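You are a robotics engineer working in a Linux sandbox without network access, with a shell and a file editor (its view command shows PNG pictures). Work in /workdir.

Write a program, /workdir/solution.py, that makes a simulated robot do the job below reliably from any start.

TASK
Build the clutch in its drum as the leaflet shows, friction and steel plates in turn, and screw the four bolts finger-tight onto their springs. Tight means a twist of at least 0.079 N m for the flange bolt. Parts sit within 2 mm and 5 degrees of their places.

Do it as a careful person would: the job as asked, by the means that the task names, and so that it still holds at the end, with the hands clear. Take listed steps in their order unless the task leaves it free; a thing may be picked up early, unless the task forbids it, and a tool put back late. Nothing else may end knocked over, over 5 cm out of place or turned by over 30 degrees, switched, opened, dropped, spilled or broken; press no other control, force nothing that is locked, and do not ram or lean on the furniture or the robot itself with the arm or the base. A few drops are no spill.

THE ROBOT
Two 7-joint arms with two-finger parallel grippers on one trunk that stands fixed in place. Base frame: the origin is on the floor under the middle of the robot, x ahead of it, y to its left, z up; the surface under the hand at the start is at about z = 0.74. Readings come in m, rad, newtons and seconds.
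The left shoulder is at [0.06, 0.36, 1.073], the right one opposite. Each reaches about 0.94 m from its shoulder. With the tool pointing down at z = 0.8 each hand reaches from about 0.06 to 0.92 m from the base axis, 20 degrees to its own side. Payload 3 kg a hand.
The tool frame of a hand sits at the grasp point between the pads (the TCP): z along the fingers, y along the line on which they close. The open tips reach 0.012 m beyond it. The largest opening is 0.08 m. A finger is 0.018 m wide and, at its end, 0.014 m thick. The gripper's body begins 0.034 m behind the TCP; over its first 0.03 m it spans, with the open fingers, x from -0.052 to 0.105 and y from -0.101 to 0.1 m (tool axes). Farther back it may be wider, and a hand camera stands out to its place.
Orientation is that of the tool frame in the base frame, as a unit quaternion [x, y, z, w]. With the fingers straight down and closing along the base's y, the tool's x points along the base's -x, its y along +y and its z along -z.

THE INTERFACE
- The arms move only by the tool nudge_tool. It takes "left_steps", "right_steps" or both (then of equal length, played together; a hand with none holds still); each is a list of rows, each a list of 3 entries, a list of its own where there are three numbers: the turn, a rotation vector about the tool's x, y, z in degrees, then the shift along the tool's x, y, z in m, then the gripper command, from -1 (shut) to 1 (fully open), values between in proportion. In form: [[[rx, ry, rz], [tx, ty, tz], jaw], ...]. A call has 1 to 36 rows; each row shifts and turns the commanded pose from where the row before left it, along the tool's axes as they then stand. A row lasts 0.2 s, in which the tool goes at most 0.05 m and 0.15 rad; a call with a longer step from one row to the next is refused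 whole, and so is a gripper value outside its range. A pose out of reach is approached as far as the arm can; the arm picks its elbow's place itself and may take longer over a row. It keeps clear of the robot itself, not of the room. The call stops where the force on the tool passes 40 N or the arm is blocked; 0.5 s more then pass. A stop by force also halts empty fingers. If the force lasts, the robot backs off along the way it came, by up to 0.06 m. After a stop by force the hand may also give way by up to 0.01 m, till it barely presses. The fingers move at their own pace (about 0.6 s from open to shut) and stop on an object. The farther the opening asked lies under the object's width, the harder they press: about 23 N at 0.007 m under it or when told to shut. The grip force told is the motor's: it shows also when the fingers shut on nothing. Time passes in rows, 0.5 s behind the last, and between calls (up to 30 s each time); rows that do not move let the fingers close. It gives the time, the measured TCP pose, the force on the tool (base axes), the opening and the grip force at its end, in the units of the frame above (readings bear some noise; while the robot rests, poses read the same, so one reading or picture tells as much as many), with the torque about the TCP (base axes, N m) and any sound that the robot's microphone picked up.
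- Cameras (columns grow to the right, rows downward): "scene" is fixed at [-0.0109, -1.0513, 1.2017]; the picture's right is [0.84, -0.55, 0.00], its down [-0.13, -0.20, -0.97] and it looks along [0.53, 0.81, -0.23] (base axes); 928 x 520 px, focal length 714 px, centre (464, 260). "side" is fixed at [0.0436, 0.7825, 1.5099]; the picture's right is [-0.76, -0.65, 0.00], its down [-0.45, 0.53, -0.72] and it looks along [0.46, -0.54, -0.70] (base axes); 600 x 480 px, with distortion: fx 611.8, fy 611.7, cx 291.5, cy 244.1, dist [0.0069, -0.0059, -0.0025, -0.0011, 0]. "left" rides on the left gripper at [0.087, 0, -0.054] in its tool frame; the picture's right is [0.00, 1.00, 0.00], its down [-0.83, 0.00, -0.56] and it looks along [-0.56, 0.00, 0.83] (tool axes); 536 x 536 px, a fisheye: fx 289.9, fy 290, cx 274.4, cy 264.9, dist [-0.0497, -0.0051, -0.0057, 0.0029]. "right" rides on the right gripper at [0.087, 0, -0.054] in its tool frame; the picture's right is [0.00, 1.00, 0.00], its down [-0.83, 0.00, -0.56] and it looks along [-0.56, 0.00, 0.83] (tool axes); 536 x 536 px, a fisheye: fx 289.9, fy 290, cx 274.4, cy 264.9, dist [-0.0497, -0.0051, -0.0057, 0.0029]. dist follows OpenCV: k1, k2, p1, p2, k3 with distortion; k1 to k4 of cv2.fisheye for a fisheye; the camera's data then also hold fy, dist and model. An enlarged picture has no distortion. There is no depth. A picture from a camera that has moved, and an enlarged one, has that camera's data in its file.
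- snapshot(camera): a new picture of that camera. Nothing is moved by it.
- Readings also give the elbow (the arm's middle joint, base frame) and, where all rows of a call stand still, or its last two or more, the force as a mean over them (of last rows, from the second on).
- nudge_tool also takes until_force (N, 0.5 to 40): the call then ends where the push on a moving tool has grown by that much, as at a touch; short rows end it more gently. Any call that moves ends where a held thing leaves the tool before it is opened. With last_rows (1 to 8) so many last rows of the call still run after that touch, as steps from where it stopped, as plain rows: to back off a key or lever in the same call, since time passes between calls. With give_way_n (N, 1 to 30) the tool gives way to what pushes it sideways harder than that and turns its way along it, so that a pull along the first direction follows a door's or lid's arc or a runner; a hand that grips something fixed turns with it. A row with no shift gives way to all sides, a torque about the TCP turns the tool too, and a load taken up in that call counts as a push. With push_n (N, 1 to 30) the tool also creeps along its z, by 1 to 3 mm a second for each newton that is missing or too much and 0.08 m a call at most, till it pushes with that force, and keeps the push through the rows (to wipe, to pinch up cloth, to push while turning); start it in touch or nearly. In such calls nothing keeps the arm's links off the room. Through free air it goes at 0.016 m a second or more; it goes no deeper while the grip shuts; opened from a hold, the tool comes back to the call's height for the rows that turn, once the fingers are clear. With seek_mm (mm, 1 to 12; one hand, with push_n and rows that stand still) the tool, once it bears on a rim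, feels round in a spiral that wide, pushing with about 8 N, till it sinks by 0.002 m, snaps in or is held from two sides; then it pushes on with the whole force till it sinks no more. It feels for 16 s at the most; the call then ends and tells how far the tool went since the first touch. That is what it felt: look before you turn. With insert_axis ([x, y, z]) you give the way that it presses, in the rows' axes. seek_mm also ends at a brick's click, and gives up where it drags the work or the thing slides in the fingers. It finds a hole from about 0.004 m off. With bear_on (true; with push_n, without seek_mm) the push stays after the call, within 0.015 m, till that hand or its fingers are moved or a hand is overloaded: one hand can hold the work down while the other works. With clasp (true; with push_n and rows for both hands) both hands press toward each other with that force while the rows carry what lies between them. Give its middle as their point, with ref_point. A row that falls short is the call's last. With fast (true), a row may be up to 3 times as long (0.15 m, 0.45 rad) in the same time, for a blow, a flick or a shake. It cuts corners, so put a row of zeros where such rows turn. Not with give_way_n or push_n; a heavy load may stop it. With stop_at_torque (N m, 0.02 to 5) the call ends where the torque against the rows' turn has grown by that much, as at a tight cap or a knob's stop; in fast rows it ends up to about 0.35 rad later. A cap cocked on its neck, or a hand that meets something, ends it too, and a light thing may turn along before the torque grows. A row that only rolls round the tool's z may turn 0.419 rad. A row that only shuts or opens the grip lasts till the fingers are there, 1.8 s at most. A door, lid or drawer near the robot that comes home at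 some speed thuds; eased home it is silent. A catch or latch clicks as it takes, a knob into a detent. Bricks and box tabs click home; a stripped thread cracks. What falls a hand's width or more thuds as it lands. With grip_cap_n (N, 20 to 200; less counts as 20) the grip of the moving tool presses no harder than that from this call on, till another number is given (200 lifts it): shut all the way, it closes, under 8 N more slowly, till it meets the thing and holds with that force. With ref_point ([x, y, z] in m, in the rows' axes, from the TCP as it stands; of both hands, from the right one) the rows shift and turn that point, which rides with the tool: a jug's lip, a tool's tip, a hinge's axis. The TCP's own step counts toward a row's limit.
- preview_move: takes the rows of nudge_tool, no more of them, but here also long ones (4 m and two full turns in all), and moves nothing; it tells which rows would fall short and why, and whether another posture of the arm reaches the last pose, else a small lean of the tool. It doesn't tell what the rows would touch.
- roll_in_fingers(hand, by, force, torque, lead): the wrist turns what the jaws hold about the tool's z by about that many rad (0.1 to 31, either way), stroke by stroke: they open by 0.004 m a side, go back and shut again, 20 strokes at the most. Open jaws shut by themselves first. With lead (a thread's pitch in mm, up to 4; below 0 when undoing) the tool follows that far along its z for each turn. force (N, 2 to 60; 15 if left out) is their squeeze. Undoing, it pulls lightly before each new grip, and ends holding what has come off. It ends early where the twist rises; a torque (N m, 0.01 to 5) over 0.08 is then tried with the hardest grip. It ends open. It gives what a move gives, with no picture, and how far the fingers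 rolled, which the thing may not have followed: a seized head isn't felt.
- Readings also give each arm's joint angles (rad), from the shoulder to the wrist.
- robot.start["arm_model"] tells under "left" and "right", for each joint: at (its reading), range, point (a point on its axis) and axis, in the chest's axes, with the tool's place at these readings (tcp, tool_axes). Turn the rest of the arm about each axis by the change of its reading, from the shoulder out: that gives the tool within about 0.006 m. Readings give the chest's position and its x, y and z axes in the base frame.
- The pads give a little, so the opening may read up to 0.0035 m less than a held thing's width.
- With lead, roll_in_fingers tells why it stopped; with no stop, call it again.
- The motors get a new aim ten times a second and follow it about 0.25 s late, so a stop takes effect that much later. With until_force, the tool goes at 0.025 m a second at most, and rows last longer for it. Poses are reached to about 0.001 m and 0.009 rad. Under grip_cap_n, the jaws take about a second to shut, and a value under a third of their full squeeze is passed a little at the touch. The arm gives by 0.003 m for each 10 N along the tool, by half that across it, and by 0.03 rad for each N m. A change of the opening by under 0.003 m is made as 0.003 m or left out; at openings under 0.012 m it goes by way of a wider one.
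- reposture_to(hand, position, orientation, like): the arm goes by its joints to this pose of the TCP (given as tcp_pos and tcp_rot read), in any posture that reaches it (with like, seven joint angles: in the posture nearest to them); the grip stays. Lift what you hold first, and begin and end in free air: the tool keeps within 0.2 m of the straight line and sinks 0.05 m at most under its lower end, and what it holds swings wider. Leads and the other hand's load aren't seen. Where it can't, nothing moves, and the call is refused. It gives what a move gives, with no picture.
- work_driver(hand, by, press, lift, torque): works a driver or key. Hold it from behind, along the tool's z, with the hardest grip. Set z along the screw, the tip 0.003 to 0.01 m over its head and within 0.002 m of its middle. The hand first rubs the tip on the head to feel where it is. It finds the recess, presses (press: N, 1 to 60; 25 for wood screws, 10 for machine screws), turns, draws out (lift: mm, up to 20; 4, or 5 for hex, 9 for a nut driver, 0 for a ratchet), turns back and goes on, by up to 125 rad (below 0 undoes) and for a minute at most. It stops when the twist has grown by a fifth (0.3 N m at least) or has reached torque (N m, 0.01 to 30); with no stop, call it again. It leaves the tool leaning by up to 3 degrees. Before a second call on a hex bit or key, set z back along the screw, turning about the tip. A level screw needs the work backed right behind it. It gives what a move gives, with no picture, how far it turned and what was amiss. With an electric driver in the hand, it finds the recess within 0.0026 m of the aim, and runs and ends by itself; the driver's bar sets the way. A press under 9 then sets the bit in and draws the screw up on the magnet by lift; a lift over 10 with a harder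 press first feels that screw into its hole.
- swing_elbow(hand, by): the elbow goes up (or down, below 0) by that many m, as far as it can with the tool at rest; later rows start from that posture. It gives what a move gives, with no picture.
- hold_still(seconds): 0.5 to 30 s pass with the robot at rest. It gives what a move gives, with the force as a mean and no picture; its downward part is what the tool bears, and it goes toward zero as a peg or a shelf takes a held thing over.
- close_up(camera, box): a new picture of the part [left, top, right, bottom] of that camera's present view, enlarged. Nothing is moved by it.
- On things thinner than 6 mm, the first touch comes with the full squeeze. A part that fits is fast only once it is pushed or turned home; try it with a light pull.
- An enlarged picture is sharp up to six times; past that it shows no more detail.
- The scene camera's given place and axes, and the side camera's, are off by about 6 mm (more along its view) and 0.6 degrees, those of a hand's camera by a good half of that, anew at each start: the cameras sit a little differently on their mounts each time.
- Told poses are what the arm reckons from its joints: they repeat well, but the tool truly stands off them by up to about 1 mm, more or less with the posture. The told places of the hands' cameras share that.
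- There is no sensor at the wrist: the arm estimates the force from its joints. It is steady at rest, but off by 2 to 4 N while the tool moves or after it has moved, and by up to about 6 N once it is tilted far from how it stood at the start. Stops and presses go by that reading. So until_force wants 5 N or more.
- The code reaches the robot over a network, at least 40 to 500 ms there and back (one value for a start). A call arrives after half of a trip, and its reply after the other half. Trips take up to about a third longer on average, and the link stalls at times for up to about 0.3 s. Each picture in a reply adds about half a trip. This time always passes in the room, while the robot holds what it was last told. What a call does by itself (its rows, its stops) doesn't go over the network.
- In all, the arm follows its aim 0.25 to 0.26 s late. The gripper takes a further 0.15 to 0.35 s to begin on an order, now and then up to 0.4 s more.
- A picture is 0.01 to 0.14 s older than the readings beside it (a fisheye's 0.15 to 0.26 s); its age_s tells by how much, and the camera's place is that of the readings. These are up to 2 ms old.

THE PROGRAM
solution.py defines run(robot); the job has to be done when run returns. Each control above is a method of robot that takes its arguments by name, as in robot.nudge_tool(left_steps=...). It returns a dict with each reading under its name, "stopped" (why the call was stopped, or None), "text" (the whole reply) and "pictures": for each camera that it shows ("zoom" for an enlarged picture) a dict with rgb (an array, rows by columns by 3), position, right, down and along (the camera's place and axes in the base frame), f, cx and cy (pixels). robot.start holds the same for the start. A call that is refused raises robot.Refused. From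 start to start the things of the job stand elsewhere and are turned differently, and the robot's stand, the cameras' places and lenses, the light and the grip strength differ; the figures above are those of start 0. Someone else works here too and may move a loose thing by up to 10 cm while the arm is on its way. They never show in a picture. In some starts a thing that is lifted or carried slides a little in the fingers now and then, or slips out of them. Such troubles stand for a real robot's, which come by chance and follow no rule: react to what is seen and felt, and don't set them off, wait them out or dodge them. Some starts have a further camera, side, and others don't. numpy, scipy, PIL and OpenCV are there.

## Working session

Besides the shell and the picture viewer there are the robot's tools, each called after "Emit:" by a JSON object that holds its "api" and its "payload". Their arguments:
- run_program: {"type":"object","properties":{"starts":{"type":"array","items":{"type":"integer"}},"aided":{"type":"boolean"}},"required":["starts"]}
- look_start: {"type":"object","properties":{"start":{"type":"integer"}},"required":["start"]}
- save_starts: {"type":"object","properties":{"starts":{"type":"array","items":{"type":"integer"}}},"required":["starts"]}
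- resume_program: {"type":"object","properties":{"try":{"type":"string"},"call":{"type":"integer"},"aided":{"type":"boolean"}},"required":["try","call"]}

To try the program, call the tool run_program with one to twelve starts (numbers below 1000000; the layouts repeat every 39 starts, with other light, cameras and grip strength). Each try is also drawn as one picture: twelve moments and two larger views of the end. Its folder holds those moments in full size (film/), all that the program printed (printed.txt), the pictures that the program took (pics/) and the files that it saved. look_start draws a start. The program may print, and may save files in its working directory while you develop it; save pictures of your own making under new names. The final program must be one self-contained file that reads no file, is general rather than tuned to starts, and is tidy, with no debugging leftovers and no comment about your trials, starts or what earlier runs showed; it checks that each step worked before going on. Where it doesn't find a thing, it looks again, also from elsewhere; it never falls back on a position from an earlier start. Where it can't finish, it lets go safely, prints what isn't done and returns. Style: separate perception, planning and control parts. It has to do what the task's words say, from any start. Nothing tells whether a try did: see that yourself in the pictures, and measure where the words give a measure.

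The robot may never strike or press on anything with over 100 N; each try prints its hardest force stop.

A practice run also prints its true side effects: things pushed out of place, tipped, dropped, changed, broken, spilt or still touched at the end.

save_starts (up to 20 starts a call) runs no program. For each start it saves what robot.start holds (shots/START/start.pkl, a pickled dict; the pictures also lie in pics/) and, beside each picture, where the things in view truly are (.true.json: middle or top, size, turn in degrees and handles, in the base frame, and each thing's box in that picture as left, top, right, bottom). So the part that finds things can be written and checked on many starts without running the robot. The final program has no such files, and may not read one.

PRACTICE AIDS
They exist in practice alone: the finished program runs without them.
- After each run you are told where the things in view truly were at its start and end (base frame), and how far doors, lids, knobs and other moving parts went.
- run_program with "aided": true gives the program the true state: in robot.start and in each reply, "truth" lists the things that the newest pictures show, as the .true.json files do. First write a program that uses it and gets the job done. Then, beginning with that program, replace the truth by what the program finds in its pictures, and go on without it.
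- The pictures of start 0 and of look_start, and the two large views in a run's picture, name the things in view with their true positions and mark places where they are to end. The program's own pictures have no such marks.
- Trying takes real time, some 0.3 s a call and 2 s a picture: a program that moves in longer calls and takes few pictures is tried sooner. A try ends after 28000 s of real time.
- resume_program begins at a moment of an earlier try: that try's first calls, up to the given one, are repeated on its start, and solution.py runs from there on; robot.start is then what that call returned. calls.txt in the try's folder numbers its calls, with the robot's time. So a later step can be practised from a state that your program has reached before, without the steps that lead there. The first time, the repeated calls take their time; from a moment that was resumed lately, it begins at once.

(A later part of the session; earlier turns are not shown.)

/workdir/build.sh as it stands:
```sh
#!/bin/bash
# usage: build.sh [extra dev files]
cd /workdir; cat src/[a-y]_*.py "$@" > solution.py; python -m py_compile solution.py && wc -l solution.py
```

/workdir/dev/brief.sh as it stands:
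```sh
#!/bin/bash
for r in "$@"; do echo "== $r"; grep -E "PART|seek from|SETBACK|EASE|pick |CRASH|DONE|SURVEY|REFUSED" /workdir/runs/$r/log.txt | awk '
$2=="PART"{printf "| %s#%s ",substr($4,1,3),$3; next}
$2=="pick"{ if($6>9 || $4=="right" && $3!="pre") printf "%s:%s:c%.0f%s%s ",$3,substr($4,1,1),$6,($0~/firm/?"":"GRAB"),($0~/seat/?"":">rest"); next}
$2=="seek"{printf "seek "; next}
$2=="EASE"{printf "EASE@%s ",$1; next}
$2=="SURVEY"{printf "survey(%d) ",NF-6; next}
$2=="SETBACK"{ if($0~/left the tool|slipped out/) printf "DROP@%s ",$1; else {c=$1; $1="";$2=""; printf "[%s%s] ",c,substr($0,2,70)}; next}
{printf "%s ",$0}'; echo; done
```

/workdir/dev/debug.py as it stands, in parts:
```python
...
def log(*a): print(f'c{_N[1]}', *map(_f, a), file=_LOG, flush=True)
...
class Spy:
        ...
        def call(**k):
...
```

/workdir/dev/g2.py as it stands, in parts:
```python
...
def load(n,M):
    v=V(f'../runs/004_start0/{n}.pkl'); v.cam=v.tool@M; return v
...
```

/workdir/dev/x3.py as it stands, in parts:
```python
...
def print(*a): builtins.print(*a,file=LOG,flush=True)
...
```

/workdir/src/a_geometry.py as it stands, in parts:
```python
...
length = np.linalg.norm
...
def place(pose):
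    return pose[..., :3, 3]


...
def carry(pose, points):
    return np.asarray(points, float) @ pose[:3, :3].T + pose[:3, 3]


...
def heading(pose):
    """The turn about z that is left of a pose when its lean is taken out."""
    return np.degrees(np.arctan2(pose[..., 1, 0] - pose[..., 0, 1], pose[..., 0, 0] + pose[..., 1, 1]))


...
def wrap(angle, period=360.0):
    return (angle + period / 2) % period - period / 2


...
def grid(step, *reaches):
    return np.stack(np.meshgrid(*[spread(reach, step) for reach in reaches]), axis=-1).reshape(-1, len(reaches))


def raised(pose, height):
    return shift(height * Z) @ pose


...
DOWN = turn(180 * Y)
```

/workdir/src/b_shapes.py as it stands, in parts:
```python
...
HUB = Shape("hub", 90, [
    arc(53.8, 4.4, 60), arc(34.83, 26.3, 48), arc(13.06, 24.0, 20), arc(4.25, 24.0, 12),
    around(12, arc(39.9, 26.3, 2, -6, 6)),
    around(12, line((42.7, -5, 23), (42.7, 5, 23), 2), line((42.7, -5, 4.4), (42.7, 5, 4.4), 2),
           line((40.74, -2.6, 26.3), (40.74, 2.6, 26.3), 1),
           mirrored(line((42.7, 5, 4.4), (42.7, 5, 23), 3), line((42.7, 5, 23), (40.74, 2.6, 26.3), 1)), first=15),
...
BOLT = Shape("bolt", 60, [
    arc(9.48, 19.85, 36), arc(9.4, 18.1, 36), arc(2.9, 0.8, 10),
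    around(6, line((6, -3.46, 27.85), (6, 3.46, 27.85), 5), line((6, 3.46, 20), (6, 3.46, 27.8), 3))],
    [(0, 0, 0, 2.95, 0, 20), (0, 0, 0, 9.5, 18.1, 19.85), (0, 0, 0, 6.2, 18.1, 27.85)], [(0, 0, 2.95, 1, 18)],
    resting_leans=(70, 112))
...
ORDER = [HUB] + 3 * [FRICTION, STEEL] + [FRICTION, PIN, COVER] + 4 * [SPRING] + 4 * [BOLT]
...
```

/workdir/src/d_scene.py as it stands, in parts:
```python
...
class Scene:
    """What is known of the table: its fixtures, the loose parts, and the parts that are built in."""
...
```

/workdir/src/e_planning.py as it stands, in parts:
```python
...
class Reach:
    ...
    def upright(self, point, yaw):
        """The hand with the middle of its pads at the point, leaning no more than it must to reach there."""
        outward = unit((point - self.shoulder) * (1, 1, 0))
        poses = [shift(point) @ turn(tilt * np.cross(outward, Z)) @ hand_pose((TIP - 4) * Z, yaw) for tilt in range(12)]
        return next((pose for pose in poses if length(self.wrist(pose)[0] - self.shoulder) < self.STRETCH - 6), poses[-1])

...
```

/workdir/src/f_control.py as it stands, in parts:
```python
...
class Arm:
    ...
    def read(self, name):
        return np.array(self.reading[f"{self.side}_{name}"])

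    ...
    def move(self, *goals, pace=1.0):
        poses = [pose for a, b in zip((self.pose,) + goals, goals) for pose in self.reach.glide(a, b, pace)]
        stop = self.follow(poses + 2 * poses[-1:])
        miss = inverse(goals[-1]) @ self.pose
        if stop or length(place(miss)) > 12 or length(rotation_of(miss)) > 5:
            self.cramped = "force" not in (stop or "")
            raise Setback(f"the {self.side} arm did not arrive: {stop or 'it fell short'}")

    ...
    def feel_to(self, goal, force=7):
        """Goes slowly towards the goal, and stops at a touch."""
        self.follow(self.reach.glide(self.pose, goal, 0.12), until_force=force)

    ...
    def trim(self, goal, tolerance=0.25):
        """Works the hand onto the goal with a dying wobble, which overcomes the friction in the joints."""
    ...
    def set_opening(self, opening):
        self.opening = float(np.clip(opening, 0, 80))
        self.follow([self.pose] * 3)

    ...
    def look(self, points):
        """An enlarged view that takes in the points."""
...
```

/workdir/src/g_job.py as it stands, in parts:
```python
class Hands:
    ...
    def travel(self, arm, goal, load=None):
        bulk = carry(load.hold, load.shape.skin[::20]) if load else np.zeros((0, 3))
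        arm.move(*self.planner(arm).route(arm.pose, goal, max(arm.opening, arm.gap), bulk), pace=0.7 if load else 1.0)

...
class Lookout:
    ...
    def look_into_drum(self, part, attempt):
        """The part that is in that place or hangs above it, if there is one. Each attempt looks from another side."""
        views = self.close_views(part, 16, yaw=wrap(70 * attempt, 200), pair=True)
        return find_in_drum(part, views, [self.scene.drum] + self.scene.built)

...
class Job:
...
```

```bash
cd /workdir && dev/brief.sh 022_start{43,49,50,54,59,19,32,33}
```

```text
== 022_start43
survey(18) | hub#0 [c75 forced] survey(17) | hub#0 [c283 a hub is nowhere to be seen] survey(17) | hub#0 [c461 a hub is nowhere to be seen] survey(17) | hub#0 [c667 a hub is nowhere to be seen] survey(17) | hub#0 [c864 a hub is nowhere to be seen] survey(17) | hub#0 [c1102 a hub is nowhere to be seen] c1105 DONE left 18 t 2953.70 
== 022_start49
survey(18) | hub#0 | fri#1 | ste#2 | fri#3 | ste#4 | fri#5 | ste#6 | fri#7 | lif#8 | pre#9 pre:r:c10>rest | spr#10 [c328 the spring has moved] survey(8) | spr#10 | spr#11 | spr#12 [c428 forced] | spr#13 [c449 forced] survey(5) | spr#13 spr:l:c15 | bol#14 [c531 forced] | bol#15 | bol#16 | bol#17 c655 DONE left 0 t 2152.30 
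== 022_start50
survey(18) | hub#0 | fri#1 | ste#2 | fri#3 | ste#4 | fri#5 | ste#6 [c226 forced] survey(12) | ste#6 EASE@c315 | fri#7 | lif#8 lif:l:c36GRAB>rest lif:l:c26>rest | pre#9 pre:r:c10>rest [c451 forced] survey(9) | pre#9 | spr#10 spr:l:c13 | spr#11 | spr#12 | spr#13 [c602 the spring cannot be brought to the drum] survey(5) | spr#13 spr:l:c15 | bol#14 | bol#15 | bol#16 bol:r:c19 [c743 forced] survey(2) | bol#16 bol:l:c30GRAB>rest bol:l:c19 seek | bol#17 bol:l:c32GRAB>rest bol:l:c17 [c882 forced] survey(1) | bol#17 bol:l:c21 c964 DONE left 0 t 3133.10 
== 022_start54
survey(18) | hub#0 bol:l:c13>rest [c96 forced] survey(18) | hub#0 | fri#1 | ste#2 | fri#3 | ste#4 ste:r:c10>rest [c278 forced] survey(14) | ste#4 | fri#5 DROP@c384 survey(13) | fri#5 fri:l:c13 [c485 forced] survey(13) | fri#5 | ste#6 ste:r:c13 [c604 forced] survey(12) | ste#6 EASE@c693 | fri#7 [c718 forced] | lif#8 | pre#9 pre:r:c10>rest [c765 forced] survey(9) | pre#9 | spr#10 spr:l:c28GRAB>rest spr:l:c12 | spr#11 | spr#12 [c923 forced] survey(6) | spr#12 spr:l:c35GRAB>rest DROP@c988 survey(6) | spr#12 spr:l:c23 | spr#13 spr:r:c13 | bol#14 | bol#15 seek | bol#16 bol:l:c34GRAB>rest bol:l:c19 [c1182 forced] survey(2) | bol#16 bol:l:c15 | bol#17 bol:l:c39GRAB>rest bol:l:c21 seek c1325 DONE left 0 t 4383.30 
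== 022_start59
survey(18) | hub#0 | fri#1 | ste#2 | fri#3 | ste#4 EASE@c181 | fri#5 | ste#6 ste:r:c19>rest [c246 forced] | fri#7 | lif#8 | pre#9 pre:r:c11>rest [c338 forced] survey(9) | pre#9 | spr#10 [c412 forced] survey(8) | spr#10 DROP@c460 survey(8) | spr#10 DROP@c510 survey(8) | spr#10 | spr#11 [c585 forced] survey(7) | spr#11 | spr#12 spr:l:c10 [c662 forced] survey(6) | spr#12 spr:l:c9 | spr#13 spr:l:c18 | bol#14 | bol#15 [c789 forced] survey(3) | bol#15 bol:l:c30GRAB>rest [c876 the fingers lost the bolt] | bol#16 | bol#17 bol:l:c27 DROP@c939 survey(1) | bol#17 bol:l:c31 [c991 forced] survey(1) | bol#17 bol:l:c33>rest bol:l:c10 c1095 DONE left 0 t 3458.60 
== 022_start19
survey(18) | hub#0 | fri#1 | ste#2 | fri#3 [c141 forced] survey(15) | fri#3 fri:l:c13 | ste#4 ste:l:c9 | fri#5 | ste#6 ste:r:c11>rest | fri#7 [c321 forced] | lif#8 | pre#9 pre:r:c10>rest [c369 forced] survey(8) | pre#9 | spr#10 spr:l:c29GRAB>rest spr:l:c12 | spr#11 | spr#12 | spr#13 | bol#14 | bol#15 | bol#16 bol:l:c13 [c630 forced] survey(2) | bol#16 bol:l:c29GRAB>rest bol:l:c28GRAB>rest bol:l:c19 | bol#17 bol:l:c47>rest bol:l:c22 c809 DONE left 0 t 2820.00 
== 022_start32
survey(18) | hub#0 | fri#1 | ste#2 DROP@c115 survey(16) | ste#2 DROP@c167 survey(16) | ste#2 | fri#3 | ste#4 | fri#5 | ste#6 ste:l:c9 EASE@c339 | fri#7 | lif#8 | pre#9 pre:r:c11>rest | spr#10 spr:l:c15 | spr#11 | spr#12 [c513 forced] | spr#13 [c535 forced] survey(5) | spr#13 | bol#14 | bol#15 [c644 forced] survey(3) | bol#15 | bol#16 [c739 the bolt did not get tight] [c756 the fingers lost the bolt] | bol#17 [c787 forced] survey(1) | bol#17 bol:l:c27GRAB>rest c885 DONE left 0 t 3648.80 
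== 022_start33
survey(18) | hub#0 | fri#1 | ste#2 | fri#3 | ste#4 [c157 forced] survey(14) | ste#4 EASE@c228 | fri#5 | ste#6 ste:r:c11>rest [c296 forced] survey(12) | ste#6 | fri#7 [c386 forced] survey(11) | fri#7 | lif#8 | pre#9 pre:r:c10>rest [c481 the pressure plate has moved] survey(9) | pre#9 pre:r:c9>rest | spr#10 spr:l:c15 | spr#11 | spr#12 | spr#13 | bol#14 | bol#15 | bol#16 | bol#17 c794 DONE left 0 t 2585.00 
```

View /workdir/runs/022_start43/film.png

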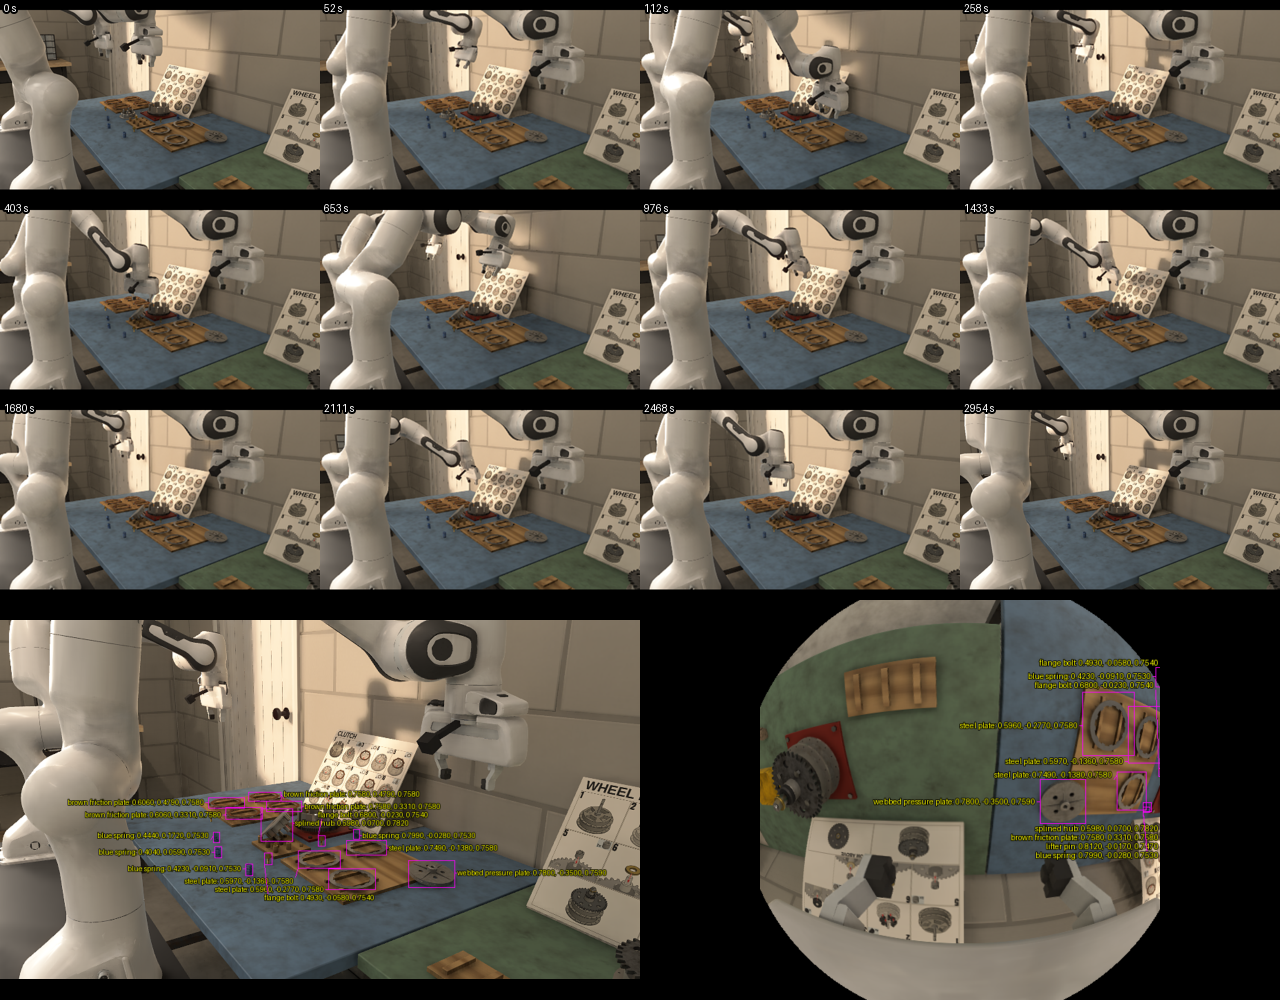

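```bash
cd /workdir && sed -n '/FORCED/,/c283 SETBACK/p' runs/022_start43/log.txt | cut -c1-240 | head -60; for r in 49 50 54 59 19 32 33; do echo == $r; grep -E "roll_in" runs/022_start$r/log.txt | cut -c1-230; done
```

```text
c75 FORCED 7 13 (741.4 103.7 824.3 -89.6 0.2)
c75 SETBACK forced
c84     fit 134 hub [41, 42] (745.9 100.1 800.9 -90.0 0.2) s 0.11 
c84   seated False
c113     fit 135 drum [64, 65] (746.9 100.1 740.6 0.1 0.0) s 0.75 
c117     fit 162 lifter [66, 67] (811.3 -4.1 750.9 -84.5 107.7) s 0.62 err(0.2 0.5 -0.0) T108
c117     fit 163 lifter [66, 67] (799.1 -27.1 745.9 54.2 19.0) s 0.41 err(-10.6 -6.5 11.2) T108
c117     fit 164 lifter [66, 67] (797.7 -28.3 745.0 54.1 19.9) s 0.40 err(-11.9 -7.6 10.2) T108
c117     fit 165 lifter [66, 67] (792.9 -33.6 751.7 36.1 54.2) s 0.34 err(-10.6 -10.4 12.3) T108
c117     fit 166 lifter [66, 67] (792.8 -33.6 751.8 36.1 54.6) s 0.34 err(-10.7 -10.4 12.3) T108
c117     fit 167 lifter [66, 67] (811.3 -4.1 750.9 -84.6 107.8) s 0.63 err(0.2 0.5 -0.1) T108
c117     fit 168 lifter [66, 67] (811.3 -4.1 750.9 -84.5 107.7) s 0.63 err(0.2 0.5 -0.0) T108
c117     fit 169 lifter [66, 67] (794.7 -30.1 767.7 32.3 142.0) s 0.44 err(-10.7 -8.6 10.4) T108
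c117     fit 170 lifter [66, 67] (794.6 -30.2 767.8 32.3 142.1) s 0.44 err(-10.7 -8.7 10.5) T108
c117     fit 171 lifter [66, 67] (799.1 -23.7 758.6 -53.0 163.4) s 0.49 err(-10.7 -9.7 -0.9) T108
c117     fit 172 lifter [66, 67] (798.0 -23.6 758.2 -57.2 163.0) s 0.50 err(-11.9 -9.7 -1.2) T108
c117     fit 173 lifter [66, 67] (811.3 -4.1 750.9 -84.5 107.7) s 0.63 err(0.2 0.5 -0.0) T108
c117     fit 174 lifter [66, 67] (811.3 -4.1 750.9 -84.5 107.7) s 0.63 err(0.2 0.5 -0.0) T108
c117   strays 49 (791.5 391.4 775.2) (753.5 484.0 775.2)
c117   strays 56 (560.2 3.7 775.2)
c117   strays 63 (594.6 79.2 775.2) (787.9 373.7 775.2) (752.5 280.0 775.2)
c141   leaning [68, 69] (791.5 391.4 775.2)
c141   leaning [70, 71] (753.5 484.0 775.2)
c141   leaning [72, 73] (560.2 3.7 775.2) hub(575.4 -36.8 746.3 7.4 66.1)0.36 hub(574.4 -40.8 737.1 48.7 66.1)0.38 hub(579.4 -40.7 737.2 80.0 66.1)0.35
c141   leaning [74, 75] (594.6 79.2 775.2)
c141   leaning [76, 77] (787.9 373.7 775.2)
c141   leaning [78, 79] (752.5 280.0 775.2)
c141   leaning [64, 65] (746.9 100.1 820.6)
c145     fit 248 hub [80, 81] (580.5 -43.0 731.7 51.2 66.3) s 0.06 
c145     fit 249 hub [80, 81] (585.5 -41.1 726.9 50.8 83.5) s 0.10 
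c145     fit 250 hub [80, 81] (586.6 -41.2 727.9 94.8 83.0) s 0.13 
c149     fit 251 hub [82, 83] (579.3 -32.9 754.6 55.4 65.9) s 0.07 
c149     fit 252 hub [82, 83] (576.3 -23.6 768.6 52.7 61.9) s 0.09 
c149     fit 253 hub [82, 83] (577.3 -24.6 768.4 100.9 61.6) s 0.09 
c153     fit 254 hub [84, 85] (577.2 -44.4 733.5 148.9 66.5) s 0.10 
c153     fit 255 hub [84, 85] (585.8 -41.1 741.6 148.2 71.3) s 0.15 
c153     fit 256 hub [84, 85] (585.8 -41.2 741.3 156.1 71.3) s 0.16 
c157     fit 281 bolt [86, 87] (538.9 -11.6 750.1 117.1 68.1) s 0.83 
c186     fit 282 drum [109, 110] (747.0 99.9 740.4 0.1 0.0) s 0.81 
c186   strays 94 (788.8 396.3 775.0)
c186   strays 101 (600.9 11.9 775.0) (649.2 -76.0 775.0)
c186   strays 108 (591.6 75.5 775.0) (789.9 382.0 775.0) (741.7 294.1 775.0)
c210   leaning [111, 112] (788.8 396.3 775.0) hub(828.0 385.2 746.5 0.4 53.6)0.35
c210   leaning [113, 114] (600.9 11.9 775.0)
c210   leaning [115, 116] (649.2 -76.0 775.0)
c210   leaning [117, 118] (591.6 75.5 775.0)
c210   leaning [119, 120] (789.9 382.0 775.0) hub(828.6 383.3 745.2 3.0 53.6)0.35
c210   leaning [121, 122] (741.7 294.1 775.0) hub(779.0 343.0 798.3 17.2 47.0)0.37 hub(770.7 336.1 807.1 64.5 47.0)0.36
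c210   leaning [109, 110] (747.0 99.9 820.4) hub(791.0 105.3 815.8 84.5 40.6)0.36
c214     fit 376 hub [123, 124] (785.2 343.4 806.4 17.1 46.5) s 0.17 
c214     fit 377 hub [123, 124] (787.2 335.3 820.5 21.5 56.8) s 0.18 
c214     fit 378 hub [123, 124] (786.0 336.5 821.8 41.8 56.7) s 0.20 
c218     fit 379 hub [125, 126] (776.6 330.1 815.0 85.4 47.2) s 0.19 
c218     fit 380 hub [125, 126] (782.9 340.0 831.9 85.4 52.5) s 0.21 
c218     fit 381 hub [125, 126] (782.7 340.0 831.1 173.4 52.6) s 0.25 
c222     fit 382 hub [127, 128] (794.7 99.3 822.1 102.7 40.9) s 0.16 
c222     fit 383 hub [127, 128] (800.4 107.7 828.6 97.8 54.4) s 0.28 
c222     fit 384 hub [127, 128] (800.4 107.6 828.7 -174.5 54.3) s 0.27 
c226     fit 385 hub [129, 130] (828.4 379.0 748.1 22.0 53.1) s 0.14 
c226     fit 386 hub [129, 130] (827.7 373.8 757.0 26.2 56.8) s 0.16 
== 49
c542     ! roll_in_fingers {'left_mean force': [-0.07, -1.93, 1.15], 'right_mean force': [1.26, 0.78, 0.87], 'fingers rolled': 20.944, 'strokes': 7}
c543     ! roll_in_fingers {'left_mean force': [0.09, -1.14, 0.59], 'right_mean force': [0.09, 0.67, 1.15], 'fingers rolled': 15.708, 'strokes': 6}
c544     ! roll_in_fingers {'stopped': 'the twist at the wrist rose to the torque asked for', 'left_mean force': [0.0, -1.83, 0.66], 'right_mean force': [0.03, 0.58, 0.07], 'fingers rolled': 1.815, 'strokes': 3}
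c571     ! roll_in_fingers {'left_mean force': [-0.23, -0.39, 0.34], 'right_mean force': [1.07, -0.75, 0.33], 'fingers rolled': 19.722, 'strokes': 7}
c572     ! roll_in_fingers {'left_mean force': [1.01, -1.32, 0.61], 'right_mean force': [0.39, -0.75, 0.37], 'fingers rolled': 15.533, 'strokes': 6}
c573     ! roll_in_fingers {'stopped': 'the twist at the wrist rose to the torque asked for', 'left_mean force': [0.57, -2.62, 0.57], 'right_mean force': [0.25, -0.35, 0.97], 'fingers rolled': 3.211, 'strokes': 4}
c606     ! roll_in_fingers {'left_mean force': [0.53, -1.55, 0.23], 'right_mean force': [-0.53, -0.43, 0.36], 'fingers rolled': 19.722, 'strokes': 7}
c607     ! roll_in_fingers {'left_mean force': [1.43, -1.2, 0.83], 'right_mean force': [0.11, 0.49, 0.01], 'fingers rolled': 15.708, 'strokes': 6}
c608     ! roll_in_fingers {'stopped': 'the twist at the wrist rose to the torque asked for', 'left_mean force': [0.96, -2.08, 0.62], 'right_mean force': [-0.77, 0.18, -0.8], 'fingers rolled': 3.211, 'strokes': 4}
c644     ! roll_in_fingers {'left_mean force': [0.84, -0.96, -0.19], 'right_mean force': [0.32, -0.5, 1.05], 'fingers rolled': 19.548, 'strokes': 7}
c645     ! roll_in_fingers {'stopped': 'the twist at the wrist rose to the torque asked for', 'left_mean force': [1.73, -1.24, 0.08], 'right_mean force': [0.52, 0.11, 0.69], 'fingers rolled': 18.012, 'strokes': 8}
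== 50
c686     ! roll_in_fingers {'left_mean force': [-0.09, -0.85, 0.71], 'right_mean force': [0.87, -1.15, 1.26], 'fingers rolled': 19.548, 'strokes': 7}
c687     ! roll_in_fingers {'left_mean force': [0.2, -0.61, 1.9], 'right_mean force': [0.08, -0.44, 0.49], 'fingers rolled': 15.708, 'strokes': 6}
c688     ! roll_in_fingers {'stopped': 'the twist at the wrist rose to the torque asked for', 'left_mean force': [-0.6, -2.21, 2.39], 'right_mean force': [0.46, -0.02, -0.05], 'fingers rolled': 3.211, 'strokes': 4}
c719     ! roll_in_fingers {'left_mean force': [-0.2, 1.23, 1.23], 'right_mean force': [1.13, -0.78, 0.05], 'fingers rolled': 19.548, 'strokes': 7}
c720     ! roll_in_fingers {'left_mean force': [-0.25, -0.09, 2.16], 'right_mean force': [0.94, 0.19, -0.55], 'fingers rolled': 15.708, 'strokes': 6}
c721     ! roll_in_fingers {'stopped': 'the twist at the wrist rose to the torque asked for', 'left_mean force': [-0.45, -0.15, 0.6], 'right_mean force': [0.49, -1.87, -0.17], 'fingers rolled': 2.094, 'strokes': 3}
c842     ! roll_in_fingers {'left_mean force': [0.98, 0.58, 1.53], 'right_mean force': [1.15, -0.65, 0.17], 'fingers rolled': 20.595, 'strokes': 7}
c843     ! roll_in_fingers {'left_mean force': [0.55, 1.74, 0.66], 'right_mean force': [1.53, -1.14, -0.7], 'fingers rolled': 15.708, 'strokes': 6}
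c844     ! roll_in_fingers {'stopped': 'the twist at the wrist rose to the torque asked for', 'left_mean force': [-1.5, 0.52, 0.9], 'right_mean force': [0.6, -0.55, -0.49], 'fingers rolled': 2.374, 'strokes': 4}
c952     ! roll_in_fingers {'left_mean force': [-0.15, -0.15, 2.79], 'right_mean force': [-0.41, -1.38, -0.58], 'fingers rolled': 17.802, 'strokes': 7}
c953     ! roll_in_fingers {'left_mean force': [1.3, 1.88, 1.92], 'right_mean force': [0.47, -0.76, -0.4], 'fingers rolled': 15.708, 'strokes': 6}
c954     ! roll_in_fingers {'stopped': 'the twist at the wrist rose to the torque asked for', 'left_mean force': [-0.23, 0.62, 1.92], 'right_mean force': [-0.39, -2.03, -1.56], 'fingers rolled': 3.822, 'strokes': 4}
== 54
c1113     ! roll_in_fingers {'left_mean force': [-0.25, 0.64, -1.75], 'right_mean force': [-0.46, -0.76, -0.72], 'fingers rolled': 19.722, 'strokes': 7}
c1114     ! roll_in_fingers {'left_mean force': [-0.41, 0.68, -0.51], 'right_mean force': [-0.2, -0.92, -1.0], 'fingers rolled': 15.533, 'strokes': 6}
c1115     ! roll_in_fingers {'stopped': 'the twist at the wrist rose to the torque asked for', 'left_mean force': [-1.2, 0.18, -0.29], 'right_mean force': [-0.37, -0.46, -0.48], 'fingers rolled': 3.648, 'strokes': 5}
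c1143     ! roll_in_fingers {'stopped': 'the arm has no room for the strokes', 'fingers rolled': 5.166, 'strokes': 8}
c1144     ! roll_in_fingers {'left_mean force': [-0.61, 1.31, -1.26], 'right_mean force': [0.49, 0.33, -0.97], 'fingers rolled': 11.275, 'strokes': 8}
c1145     ! roll_in_fingers {'left_mean force': [-1.26, 0.87, -1.22], 'right_mean force': [-0.01, 0.31, -0.28], 'fingers rolled': 2.758, 'strokes': 9}
c1146     ! roll_in_fingers {'left_mean force': [-0.11, -0.04, -0.68], 'right_mean force': [0.57, 0.12, -0.24], 'fingers rolled': 10.14, 'strokes': 10}
c1147     ! roll_in_fingers {'stopped': 'the twist at the wrist rose to the torque asked for', 'left_mean force': [1.37, 0.83, -0.93], 'right_mean force': [1.36, 0.11, -0.52], 'fingers rolled': 10.315, 'strokes': 8}
c1256     ! roll_in_fingers {'left_mean force': [-1.72, 0.17, -0.78], 'right_mean force': [0.06, -0.27, 0.06], 'fingers rolled': 20.769, 'strokes': 7}
c1257     ! roll_in_fingers {'left_mean force': [-1.55, 1.05, -0.43], 'right_mean force': [-0.19, 1.0, -0.23], 'fingers rolled': 15.533, 'strokes': 6}
c1258     ! roll_in_fingers {'stopped': 'the twist at the wrist rose to the torque asked for', 'left_mean force': [-0.81, -0.33, -0.36], 'right_mean force': [-0.04, 0.27, -0.42], 'fingers rolled': 1.955, 'strokes': 3}
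c1313     ! roll_in_fingers {'left_mean force': [0.06, 0.03, -0.31], 'right_mean force': [0.56, 1.41, -1.15], 'fingers rolled': 17.977, 'strokes': 7}
c1314     ! roll_in_fingers {'left_mean force': [-1.8, -0.68, -1.25], 'right_mean force': [0.59, 0.63, -1.02], 'fingers rolled': 15.708, 'strokes': 6}
c1315     ! roll_in_fingers {'stopped': 'the twist at the wrist rose to the torque asked for', 'left_mean force': [-1.09, -0.13, -0.53], 'right_mean force': [0.49, 0.94, -0.84], 'fingers rolled': 4.555, 'strokes': 4}
== 59
c769     ! roll_in_fingers {'left_mean force': [0.96, -2.46, 1.28], 'right_mean force': [-0.05, 0.7, 0.05], 'fingers rolled': 19.199, 'strokes': 7}
c770     ! roll_in_fingers {'left_mean force': [0.57, 1.39, 0.33], 'right_mean force': [-0.4, 0.76, 0.61], 'fingers rolled': 15.882, 'strokes': 6}
c771     ! roll_in_fingers {'stopped': 'the twist at the wrist rose to the torque asked for', 'left_mean force': [0.57, -1.48, 2.37], 'right_mean force': [0.0, 0.43, 0.36], 'fingers rolled': 3.648, 'strokes': 4}
c875     ! roll_in_fingers {'left_mean force': [-0.02, -0.76, 0.46], 'right_mean force': [-0.68, -0.04, -0.48], 'fingers rolled': 19.373, 'strokes': 7}
c876     ! roll_in_fingers {'stopped': 'the grip shut on nothing', 'left_mean force': [1.92, -2.97, 2.25], 'right_mean force': [-0.62, 0.0, 0.23], 'fingers rolled': 15.08, 'strokes': 8}
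c891     ! roll_in_fingers {'stopped': 'the twist at the wrist rose to the torque asked for', 'left_mean force': [0.79, 0.38, 1.15], 'right_mean force': [0.05, 0.56, 0.99], 'fingers rolled': 5.812, 'strokes': 9}
c917     ! roll_in_fingers {'left_mean force': [0.94, -0.48, -0.92], 'right_mean force': [0.36, 1.2, -0.53], 'fingers rolled': 19.373, 'strokes': 7}
c918     ! roll_in_fingers {'left_mean force': [1.87, -0.36, 0.64], 'right_mean force': [-0.01, 0.59, 0.49], 'fingers rolled': 18.85, 'strokes': 7}
c919     ! roll_in_fingers {'stopped': 'the twist at the wrist rose to the torque asked for', 'left_mean force': [1.06, -0.09, 0.46], 'right_mean force': [-0.47, 0.89, 1.04], 'fingers rolled': 0.489, 'strokes': 2}
c1083     ! roll_in_fingers {'left_mean force': [1.62, -0.46, 1.65], 'right_mean force': [-0.81, 0.76, 0.29], 'fingers rolled': 19.373, 'strokes': 7}
c1084     ! roll_in_fingers {'left_mean force': [1.17, 0.67, 2.41], 'right_mean force': [-0.76, 0.86, 1.14], 'fingers rolled': 15.708, 'strokes': 6}
c1085     ! roll_in_fingers {'stopped': 'the twist at the wrist rose to the torque asked for', 'left_mean force': [0.36, 0.45, 0.91], 'right_mean force': [-0.46, 1.27, 0.21], 'fingers rolled': 2.374, 'strokes': 3}
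== 19
c573     ! roll_in_fingers {'left_mean force': [-0.23, -0.77, 1.83], 'right_mean force': [0.23, -2.11, -0.24], 'fingers rolled': 19.548, 'strokes': 7}
c574     ! roll_in_fingers {'left_mean force': [-0.29, -1.88, 0.34], 'right_mean force': [-0.32, -1.04, -1.6], 'fingers rolled': 15.708, 'strokes': 6}
c575     ! roll_in_fingers {'stopped': 'the twist at the wrist rose to the torque asked for', 'left_mean force': [0.58, -0.2, 1.15], 'right_mean force': [0.52, -0.91, -0.09], 'fingers rolled': 3.77, 'strokes': 5}
c608     ! roll_in_fingers {'left_mean force': [0.01, -1.46, 1.5], 'right_mean force': [-0.46, -0.41, 0.19], 'fingers rolled': 19.548, 'strokes': 7}
c609     ! roll_in_fingers {'left_mean force': [1.15, -0.72, 1.91], 'right_mean force': [0.07, -2.34, -0.24], 'fingers rolled': 15.708, 'strokes': 6}
c610     ! roll_in_fingers {'stopped': 'the twist at the wrist rose to the torque asked for', 'left_mean force': [1.78, -0.66, 1.83], 'right_mean force': [-0.71, -2.19, -0.83], 'fingers rolled': 6.615, 'strokes': 6}
c739     ! roll_in_fingers {'left_mean force': [0.05, -1.69, 0.48], 'right_mean force': [-0.05, -1.51, -0.41], 'fingers rolled': 20.769, 'strokes': 7}
c740     ! roll_in_fingers {'left_mean force': [-0.17, -0.92, 0.62], 'right_mean force': [0.74, -1.1, -1.62], 'fingers rolled': 15.533, 'strokes': 6}
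c741     ! roll_in_fingers {'stopped': 'the twist at the wrist rose to the torque asked for', 'left_mean force': [0.19, 0.27, 1.11], 'right_mean force': [0.33, -0.28, -0.28], 'fingers rolled': 2.374, 'strokes': 3}
c797     ! roll_in_fingers {'left_mean force': [-0.68, -2.03, 1.03], 'right_mean force': [0.4, -1.94, -1.42], 'fingers rolled': 17.802, 'strokes': 7}
c798     ! roll_in_fingers {'left_mean force': [0.23, 0.0, 0.48], 'right_mean force': [-0.39, -2.06, -0.18], 'fingers rolled': 15.708, 'strokes': 6}
c799     ! roll_in_fingers {'stopped': 'the twist at the wrist rose to the torque asked for', 'left_mean force': [0.75, -1.62, 0.71], 'right_mean force': [0.57, -1.85, -0.97], 'fingers rolled': 4.73, 'strokes': 4}
== 32
c621     ! roll_in_fingers {'left_mean force': [0.99, -0.35, 1.22], 'right_mean force': [-0.66, -0.24, 1.68], 'fingers rolled': 19.722, 'strokes': 7}
c622     ! roll_in_fingers {'left_mean force': [-0.13, -1.31, 1.22], 'right_mean force': [-0.11, -0.69, 0.55], 'fingers rolled': 18.85, 'strokes': 7}
c623     ! roll_in_fingers {'left_mean force': [-0.56, -0.79, 0.67], 'right_mean force': [-1.18, 0.22, 0.6], 'fingers rolled': 3.194, 'strokes': 8}
c624     ! roll_in_fingers {'left_mean force': [0.28, -0.42, 0.26], 'right_mean force': [-0.5, 0.56, -0.22], 'fingers rolled': 6.353, 'strokes': 8}
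c625     ! roll_in_fingers {'left_mean force': [-0.08, -1.25, 0.42], 'right_mean force': [-1.53, -0.76, 0.76], 'fingers rolled': 18.151, 'strokes': 7}
c626     ! roll_in_fingers {'stopped': 'the twist at the wrist rose to the torque asked for', 'left_mean force': [1.28, -0.47, 1.43], 'right_mean force': [1.06, 0.6, 0.06], 'fingers rolled': 14.102, 'strokes': 7}
c703     ! roll_in_fingers {'left_mean force': [-0.41, -1.41, 0.83], 'right_mean force': [-0.22, 1.73, 0.3], 'fingers rolled': 19.548, 'strokes': 7}
c704     ! roll_in_fingers {'stopped': 'it turns too hard, or the strokes slip, at about 0.14 N m', 'left_mean force': [0.28, -1.49, 0.72], 'right_mean force': [-0.83, -0.7, 0.63], 'fingers rolled': 15.952, 'strokes': 8}
c705     ! roll_in_fingers {'left_mean force': [0.51, -1.51, 0.38], 'right_mean force': [-0.82, -0.43, -0.81], 'fingers rolled': 6.842, 'strokes': 10}
c706     ! roll_in_fingers {'stopped': 'the twist at the wrist rose to the torque asked for', 'left_mean force': [0.89, -1.53, 1.43], 'right_mean force': [0.45, 0.06, 0.81], 'fingers rolled': 3.054, 'strokes': 10}
c731     ! roll_in_fingers {'left_mean force': [0.41, -1.03, 1.38], 'right_mean force': [-0.34, 0.34, 0.35], 'fingers rolled': 19.722, 'strokes': 7}
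c732     ! roll_in_fingers {'left_mean force': [-0.8, -1.01, 0.38], 'right_mean force': [-1.19, 0.58, 0.36], 'fingers rolled': 18.85, 'strokes': 8}
c733     ! roll_in_fingers {'left_mean force': [0.33, -0.34, 0.31], 'right_mean force': [0.03, 1.35, 0.05], 'fingers rolled': 9.39, 'strokes': 8}
c734     ! roll_in_fingers {'left_mean force': [-0.2, -0.82, 1.48], 'right_mean force': [0.25, 0.45, 0.07], 'fingers rolled': 15.848, 'strokes': 10}
c735     ! roll_in_fingers {'left_mean force': [-0.14, -1.16, 0.84], 'right_mean force': [-0.76, 0.78, -0.86], 'fingers rolled': 18.326, 'strokes': 7}
c736     ! roll_in_fingers {'left_mean force': [0.26, -0.76, 1.61], 'right_mean force': [0.93, 1.03, 0.19], 'fingers rolled': 4.66, 'strokes': 9}
c737     ! roll_in_fingers {'left_mean force': [0.79, -0.81, 0.48], 'right_mean force': [-0.18, 0.35, 0.36], 'fingers rolled': 18.151, 'strokes': 7}
c753     ! roll_in_fingers {'left_mean force': [0.23, -1.09, 2.24], 'right_mean force': [-1.06, 0.63, -0.9], 'fingers rolled': 9.442, 'strokes': 9}
c754     ! roll_in_fingers {'left_mean force': [-0.1, -1.15, 1.28], 'right_mean force': [-1.72, 0.13, -0.96], 'fingers rolled': 14.521, 'strokes': 11}
c755     ! roll_in_fingers {'stopped': 'the force on the tool passed its limit at 40 N (the readings are from after the stop); the commanded pose is now the measured one', 'stops so far': '1, the hardest at 40 N', 'fingers rolled'
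c756     ! roll_in_fingers {'stopped': 'the jaws are shut, and hold nothing', 'left_mean force': [-0.36, 0.64, 1.59], 'right_mean force': [-1.72, 0.94, -0.38], 'stops so far': '1, the hardest at 40 N', 'fingers rolled': 0.0, 'stro
c770     ! roll_in_fingers {'stopped': 'the twist at the wrist rose to the torque asked for', 'left_mean force': [0.63, -0.23, 1.86], 'right_mean force': [-1.66, 0.24, -0.72], 'stops so far': '1, the hardest at 40 N', 'fingers rol
c874     ! roll_in_fingers {'left_mean force': [0.24, -1.88, 0.04], 'right_mean force': [0.22, 0.38, 0.38], 'stops so far': '1, the hardest at 40 N', 'fingers rolled': 20.42, 'strokes': 7}
c875     ! roll_in_fingers {'stopped': 'the twist at the wrist rose to the torque asked for', 'left_mean force': [-0.22, -1.29, 1.26], 'right_mean force': [-0.65, 0.09, -0.11], 'stops so far': '1, the hardest at 40 N', 'fingers ro
== 33
c684     ! roll_in_fingers {'left_mean force': [1.33, -1.96, 2.13], 'right_mean force': [0.55, 0.83, 2.64], 'fingers rolled': 19.722, 'strokes': 7}
c685     ! roll_in_fingers {'left_mean force': [1.16, -1.33, 1.06], 'right_mean force': [0.97, -1.18, 0.98], 'fingers rolled': 18.675, 'strokes': 7}
c686     ! roll_in_fingers {'stopped': 'the twist at the wrist rose to the torque asked for', 'left_mean force': [0.89, -0.15, -0.17], 'right_mean force': [0.51, -1.33, 0.76], 'fingers rolled': 5.044, 'strokes': 8}
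c711     ! roll_in_fingers {'left_mean force': [1.58, -0.68, 1.22], 'right_mean force': [1.2, 0.99, 0.94], 'fingers rolled': 19.548, 'strokes': 7}
c712     ! roll_in_fingers {'left_mean force': [1.2, -1.31, 1.97], 'right_mean force': [0.66, -1.18, 1.14], 'fingers rolled': 15.533, 'strokes': 6}
c713     ! roll_in_fingers {'stopped': 'the twist at the wrist rose to the torque asked for', 'left_mean force': [0.83, -0.39, 0.59], 'right_mean force': [1.72, -1.34, 1.21], 'fingers rolled': 8.063, 'strokes': 7}
c747     ! roll_in_fingers {'left_mean force': [0.78, 0.19, 1.99], 'right_mean force': [1.46, 0.57, 2.0], 'fingers rolled': 19.548, 'strokes': 7}
c748     ! roll_in_fingers {'left_mean force': [2.23, -0.27, 1.76], 'right_mean force': [-0.89, 0.17, 1.63], 'fingers rolled': 15.708, 'strokes': 6}
c749     ! roll_in_fingers {'stopped': 'the twist at the wrist rose to the torque asked for', 'left_mean force': [3.37, -0.7, 1.41], 'right_mean force': [0.85, 0.11, 1.51], 'fingers rolled': 3.229, 'strokes': 4}
c782     ! roll_in_fingers {'left_mean force': [0.97, -0.94, 0.97], 'right_mean force': [0.77, 0.32, 0.47], 'fingers rolled': 19.548, 'strokes': 7}
c783     ! roll_in_fingers {'left_mean force': [2.56, -1.17, 0.87], 'right_mean force': [-0.16, -0.51, 2.07], 'fingers rolled': 15.708, 'strokes': 6}
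c784     ! roll_in_fingers {'stopped': 'the twist at the wrist rose to the torque asked for', 'left_mean force': [2.05, -1.23, 2.12], 'right_mean force': [0.09, 0.19, 1.81], 'fingers rolled': 2.356, 'strokes': 3}
```

```bash
cd /workdir && ls runs/022_start32 | grep -v "^v[0-9]\|^state" ; sed -n '621,626p;731,733p;753,756p;770p' runs/022_start32/calls.txt | cut -c1-420; sed -n '/c737/,/PART 17/p' runs/022_start32/log.txt | cut -c1-200; grep -rn "force=" dev/e*.py dev/x*.py dev/g[0-9].py dev/s[0-9].py| grep roll | cut -c1-200
```

```text
calls.txt
film
film.png
fits.pkl
log.txt
pics
printed.txt
solution.py
621 1565.9 s roll_in_fingers
622 1634.8 s roll_in_fingers
623 1699.1 s roll_in_fingers
624 1758.5 s roll_in_fingers
625 1823.6 s roll_in_fingers
626 1897.3 s roll_in_fingers
731 2424.5 s roll_in_fingers
732 2502.5 s roll_in_fingers
733 2570.2 s roll_in_fingers
753 2954.4 s roll_in_fingers
754 3037.2 s roll_in_fingers
755 3100.0 s roll_in_fingers
756 3102.2 s roll_in_fingers
770 3168.6 s roll_in_fingers
c737     ! roll_in_fingers {'left_mean force': [0.79, -0.81, 0.48], 'right_mean force': [-0.18, 0.35, 0.36], 'fingers rolled': 18.151, 'strokes': 7}
c737     let go (727.4 181.5 817.2 -0.1 0.3) tool (133.4 0.6)
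c739 SETBACK the bolt did not get tight
c747     fit 385 bolt [267, 268] (726.7 181.3 811.7 15.0 0.4) s 0.77 err(-0.3 0.2 -0.4) T0
c752     feel l miss (0.1 -0.4 0.0) F (-0.7 -0.4 1.2) j (0.2 0.7 0.0 1.6 -0.0 0.8 0.5)
c753     ! roll_in_fingers {'left_mean force': [0.23, -1.09, 2.24], 'right_mean force': [-1.06, 0.63, -0.9], 'fingers rolled': 9.442, 'strokes': 9}
c754     ! roll_in_fingers {'left_mean force': [-0.1, -1.15, 1.28], 'right_mean force': [-1.72, 0.13, -0.96], 'fingers rolled': 14.521, 'strokes': 11}
c755     ! roll_in_fingers {'stopped': 'the force on the tool passed its limit at 40 N (the readings are from after the stop); the commanded pose is now the measured one', 'stops so far': '1, the hard
c756     ! roll_in_fingers {'stopped': 'the jaws are shut, and hold nothing', 'left_mean force': [-0.36, 0.64, 1.59], 'right_mean force': [-1.72, 0.94, -0.38], 'stops so far': '1, the hardest at 40 N'
c756 SETBACK the fingers lost the bolt
c764     fit 386 bolt [269, 270] (727.1 181.4 810.9 3.8 0.2) s 0.72 err(0.0 -0.6 -1.2) T0
c769     feel l miss (0.2 -0.6 -0.4) F (-0.1 -1.9 1.7) j (0.2 0.7 0.1 1.6 -0.1 0.8 -0.2)
c770     ! roll_in_fingers {'stopped': 'the twist at the wrist rose to the torque asked for', 'left_mean force': [0.63, -0.23, 1.86], 'right_mean force': [-1.66, 0.24, -0.72], 'stops so far': '1, the 
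c770     let go (727.1 181.4 810.9 3.8 0.2) tool (-101.4 0.4)
c777     fit 387 bolt [271, 272] (726.9 181.6 811.1 1.9 0.1) s 0.76 err(-0.1 -0.4 -1.0) T0
c777   seated True
c777 PART 17 bolt t 3183.60 cpu 296.51
dev/e4.py:19:            L.reading=robot.roll_in_fingers(hand='left',by=31,force=15,torque=.12,lead=1.0); st(L,'rolled')
```

```bash
cd /workdir && python - <<'EOF'
import pickle
d=pickle.load(open('runs/022_start32/v271.pkl','rb'))
print([t for t in d['truth'] if 'bolt' in str(t)][:2])
EOF
cat > dev/x4.py <<'EOF'
ORDER[:] = [HUB] + 4 * [BOLT] + ORDER[1:-4]
plan_ahead = lambda *a: None
_SET = [(40, .12), (60, .12), (25, .12), (40, .16)]
_ns = Scene.next_shape
Scene.next_shape = lambda s: _ns(s) if len(s.built) < 4 else None
_K = [0]
def _bolt(arm):
    arm.look(place(arm.pose) + grid(15, 15, 15, 15))
    t = min([t for t in _TR[0] if 'bolt' in t.get('name', '')] or [dict(centre=(0, 0, 0))], key=lambda t: length(np.array(t['centre']) * 1000 - place(arm.pose)))
    return f"{t['centre']} turn {t.get('turn')}"
def _screw(s, angle, torque):
    f, tq = _SET[_K[0] % 4]
    s.reading = r = s.call("roll_in_fingers", hand=s.side, by=angle, torque=tq, force=f, lead=1.0)
    s.opening = s.gap
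    log('ROLL', f, tq, r['fingers rolled'], r['strokes'], 't', r['time'], 'tcp', place(s.pose), _bolt(s), r['stopped'])
    return r['stopped']
Arm.screw = _screw
_settle = Job.settle
def _settle2(s, tight):
    part = s.pending
    _settle(s, tight=tight)
    if part.shape is BOLT and not s.pending:
        _K[0] += 1
        b = s.lookout.look_into_drum(part, 0); arm = s.hands.left
        tool = arm.reach.upright(carry(b.pose, 24.6 * Z), wrap(heading(b.pose), 60))
        arm.opening = 26; s.hands.travel(arm, raised(tool, 25)); arm.trim(raised(tool, 25)); arm.feel_to(tool)
        log('TEST open', f"{arm.read('torque')[2]:.3f}", _bolt(arm)); arm.set_opening(0)
        log('TEST shut', f"{arm.read('torque')[2]:.3f}", 'gap', arm.gap, 'grip', float(arm.read('grasp_force')))
        for k in range(12):
            arm.reading = arm.call('nudge_tool', left_steps=[[[0, 0, 1.5], [0, 0, 0], -1]] + 2 * [[[0, 0, 0], [0, 0, 0], -1]])
            log('TEST', heading(arm.pose @ DOWN), f"{arm.read('torque')[2]:.3f}", 'gap', arm.gap, _bolt(arm))
            if abs(arm.read('torque')[2]) > 0.3: break
        arm.set_opening(26); log('TEST open', f"{arm.read('torque')[2]:.3f}", _bolt(arm)); arm.move(raised(arm.pose, 30), pace=0.3)
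Job.settle = _settle2
EOF
./build.sh dev/debug.py dev/x4.py
```

```text
[{'name': 'flange bolt', 'centre': [0.727, 0.182, 0.826], 'size': [0.018, 0.018, 0.028], 'yaw': 152.0, 'tilt': 0, 'foot_top_z': [0.812, 0.84]}, {'name': 'flange bolt', 'centre': [0.75, 0.276, 0.762], 'size': [0.018, 0.018, 0.028], 'yaw': 97.0, 'tilt': 0, 'foot_top_z': [0.748, 0.776]}]
1947 solution.py
```

```bash
cd /workdir && sed -i "s/t.get('turn')/t.get('yaw')/" dev/x4.py && ./build.sh dev/debug.py dev/x4.py
```

```text
1947 solution.py
```

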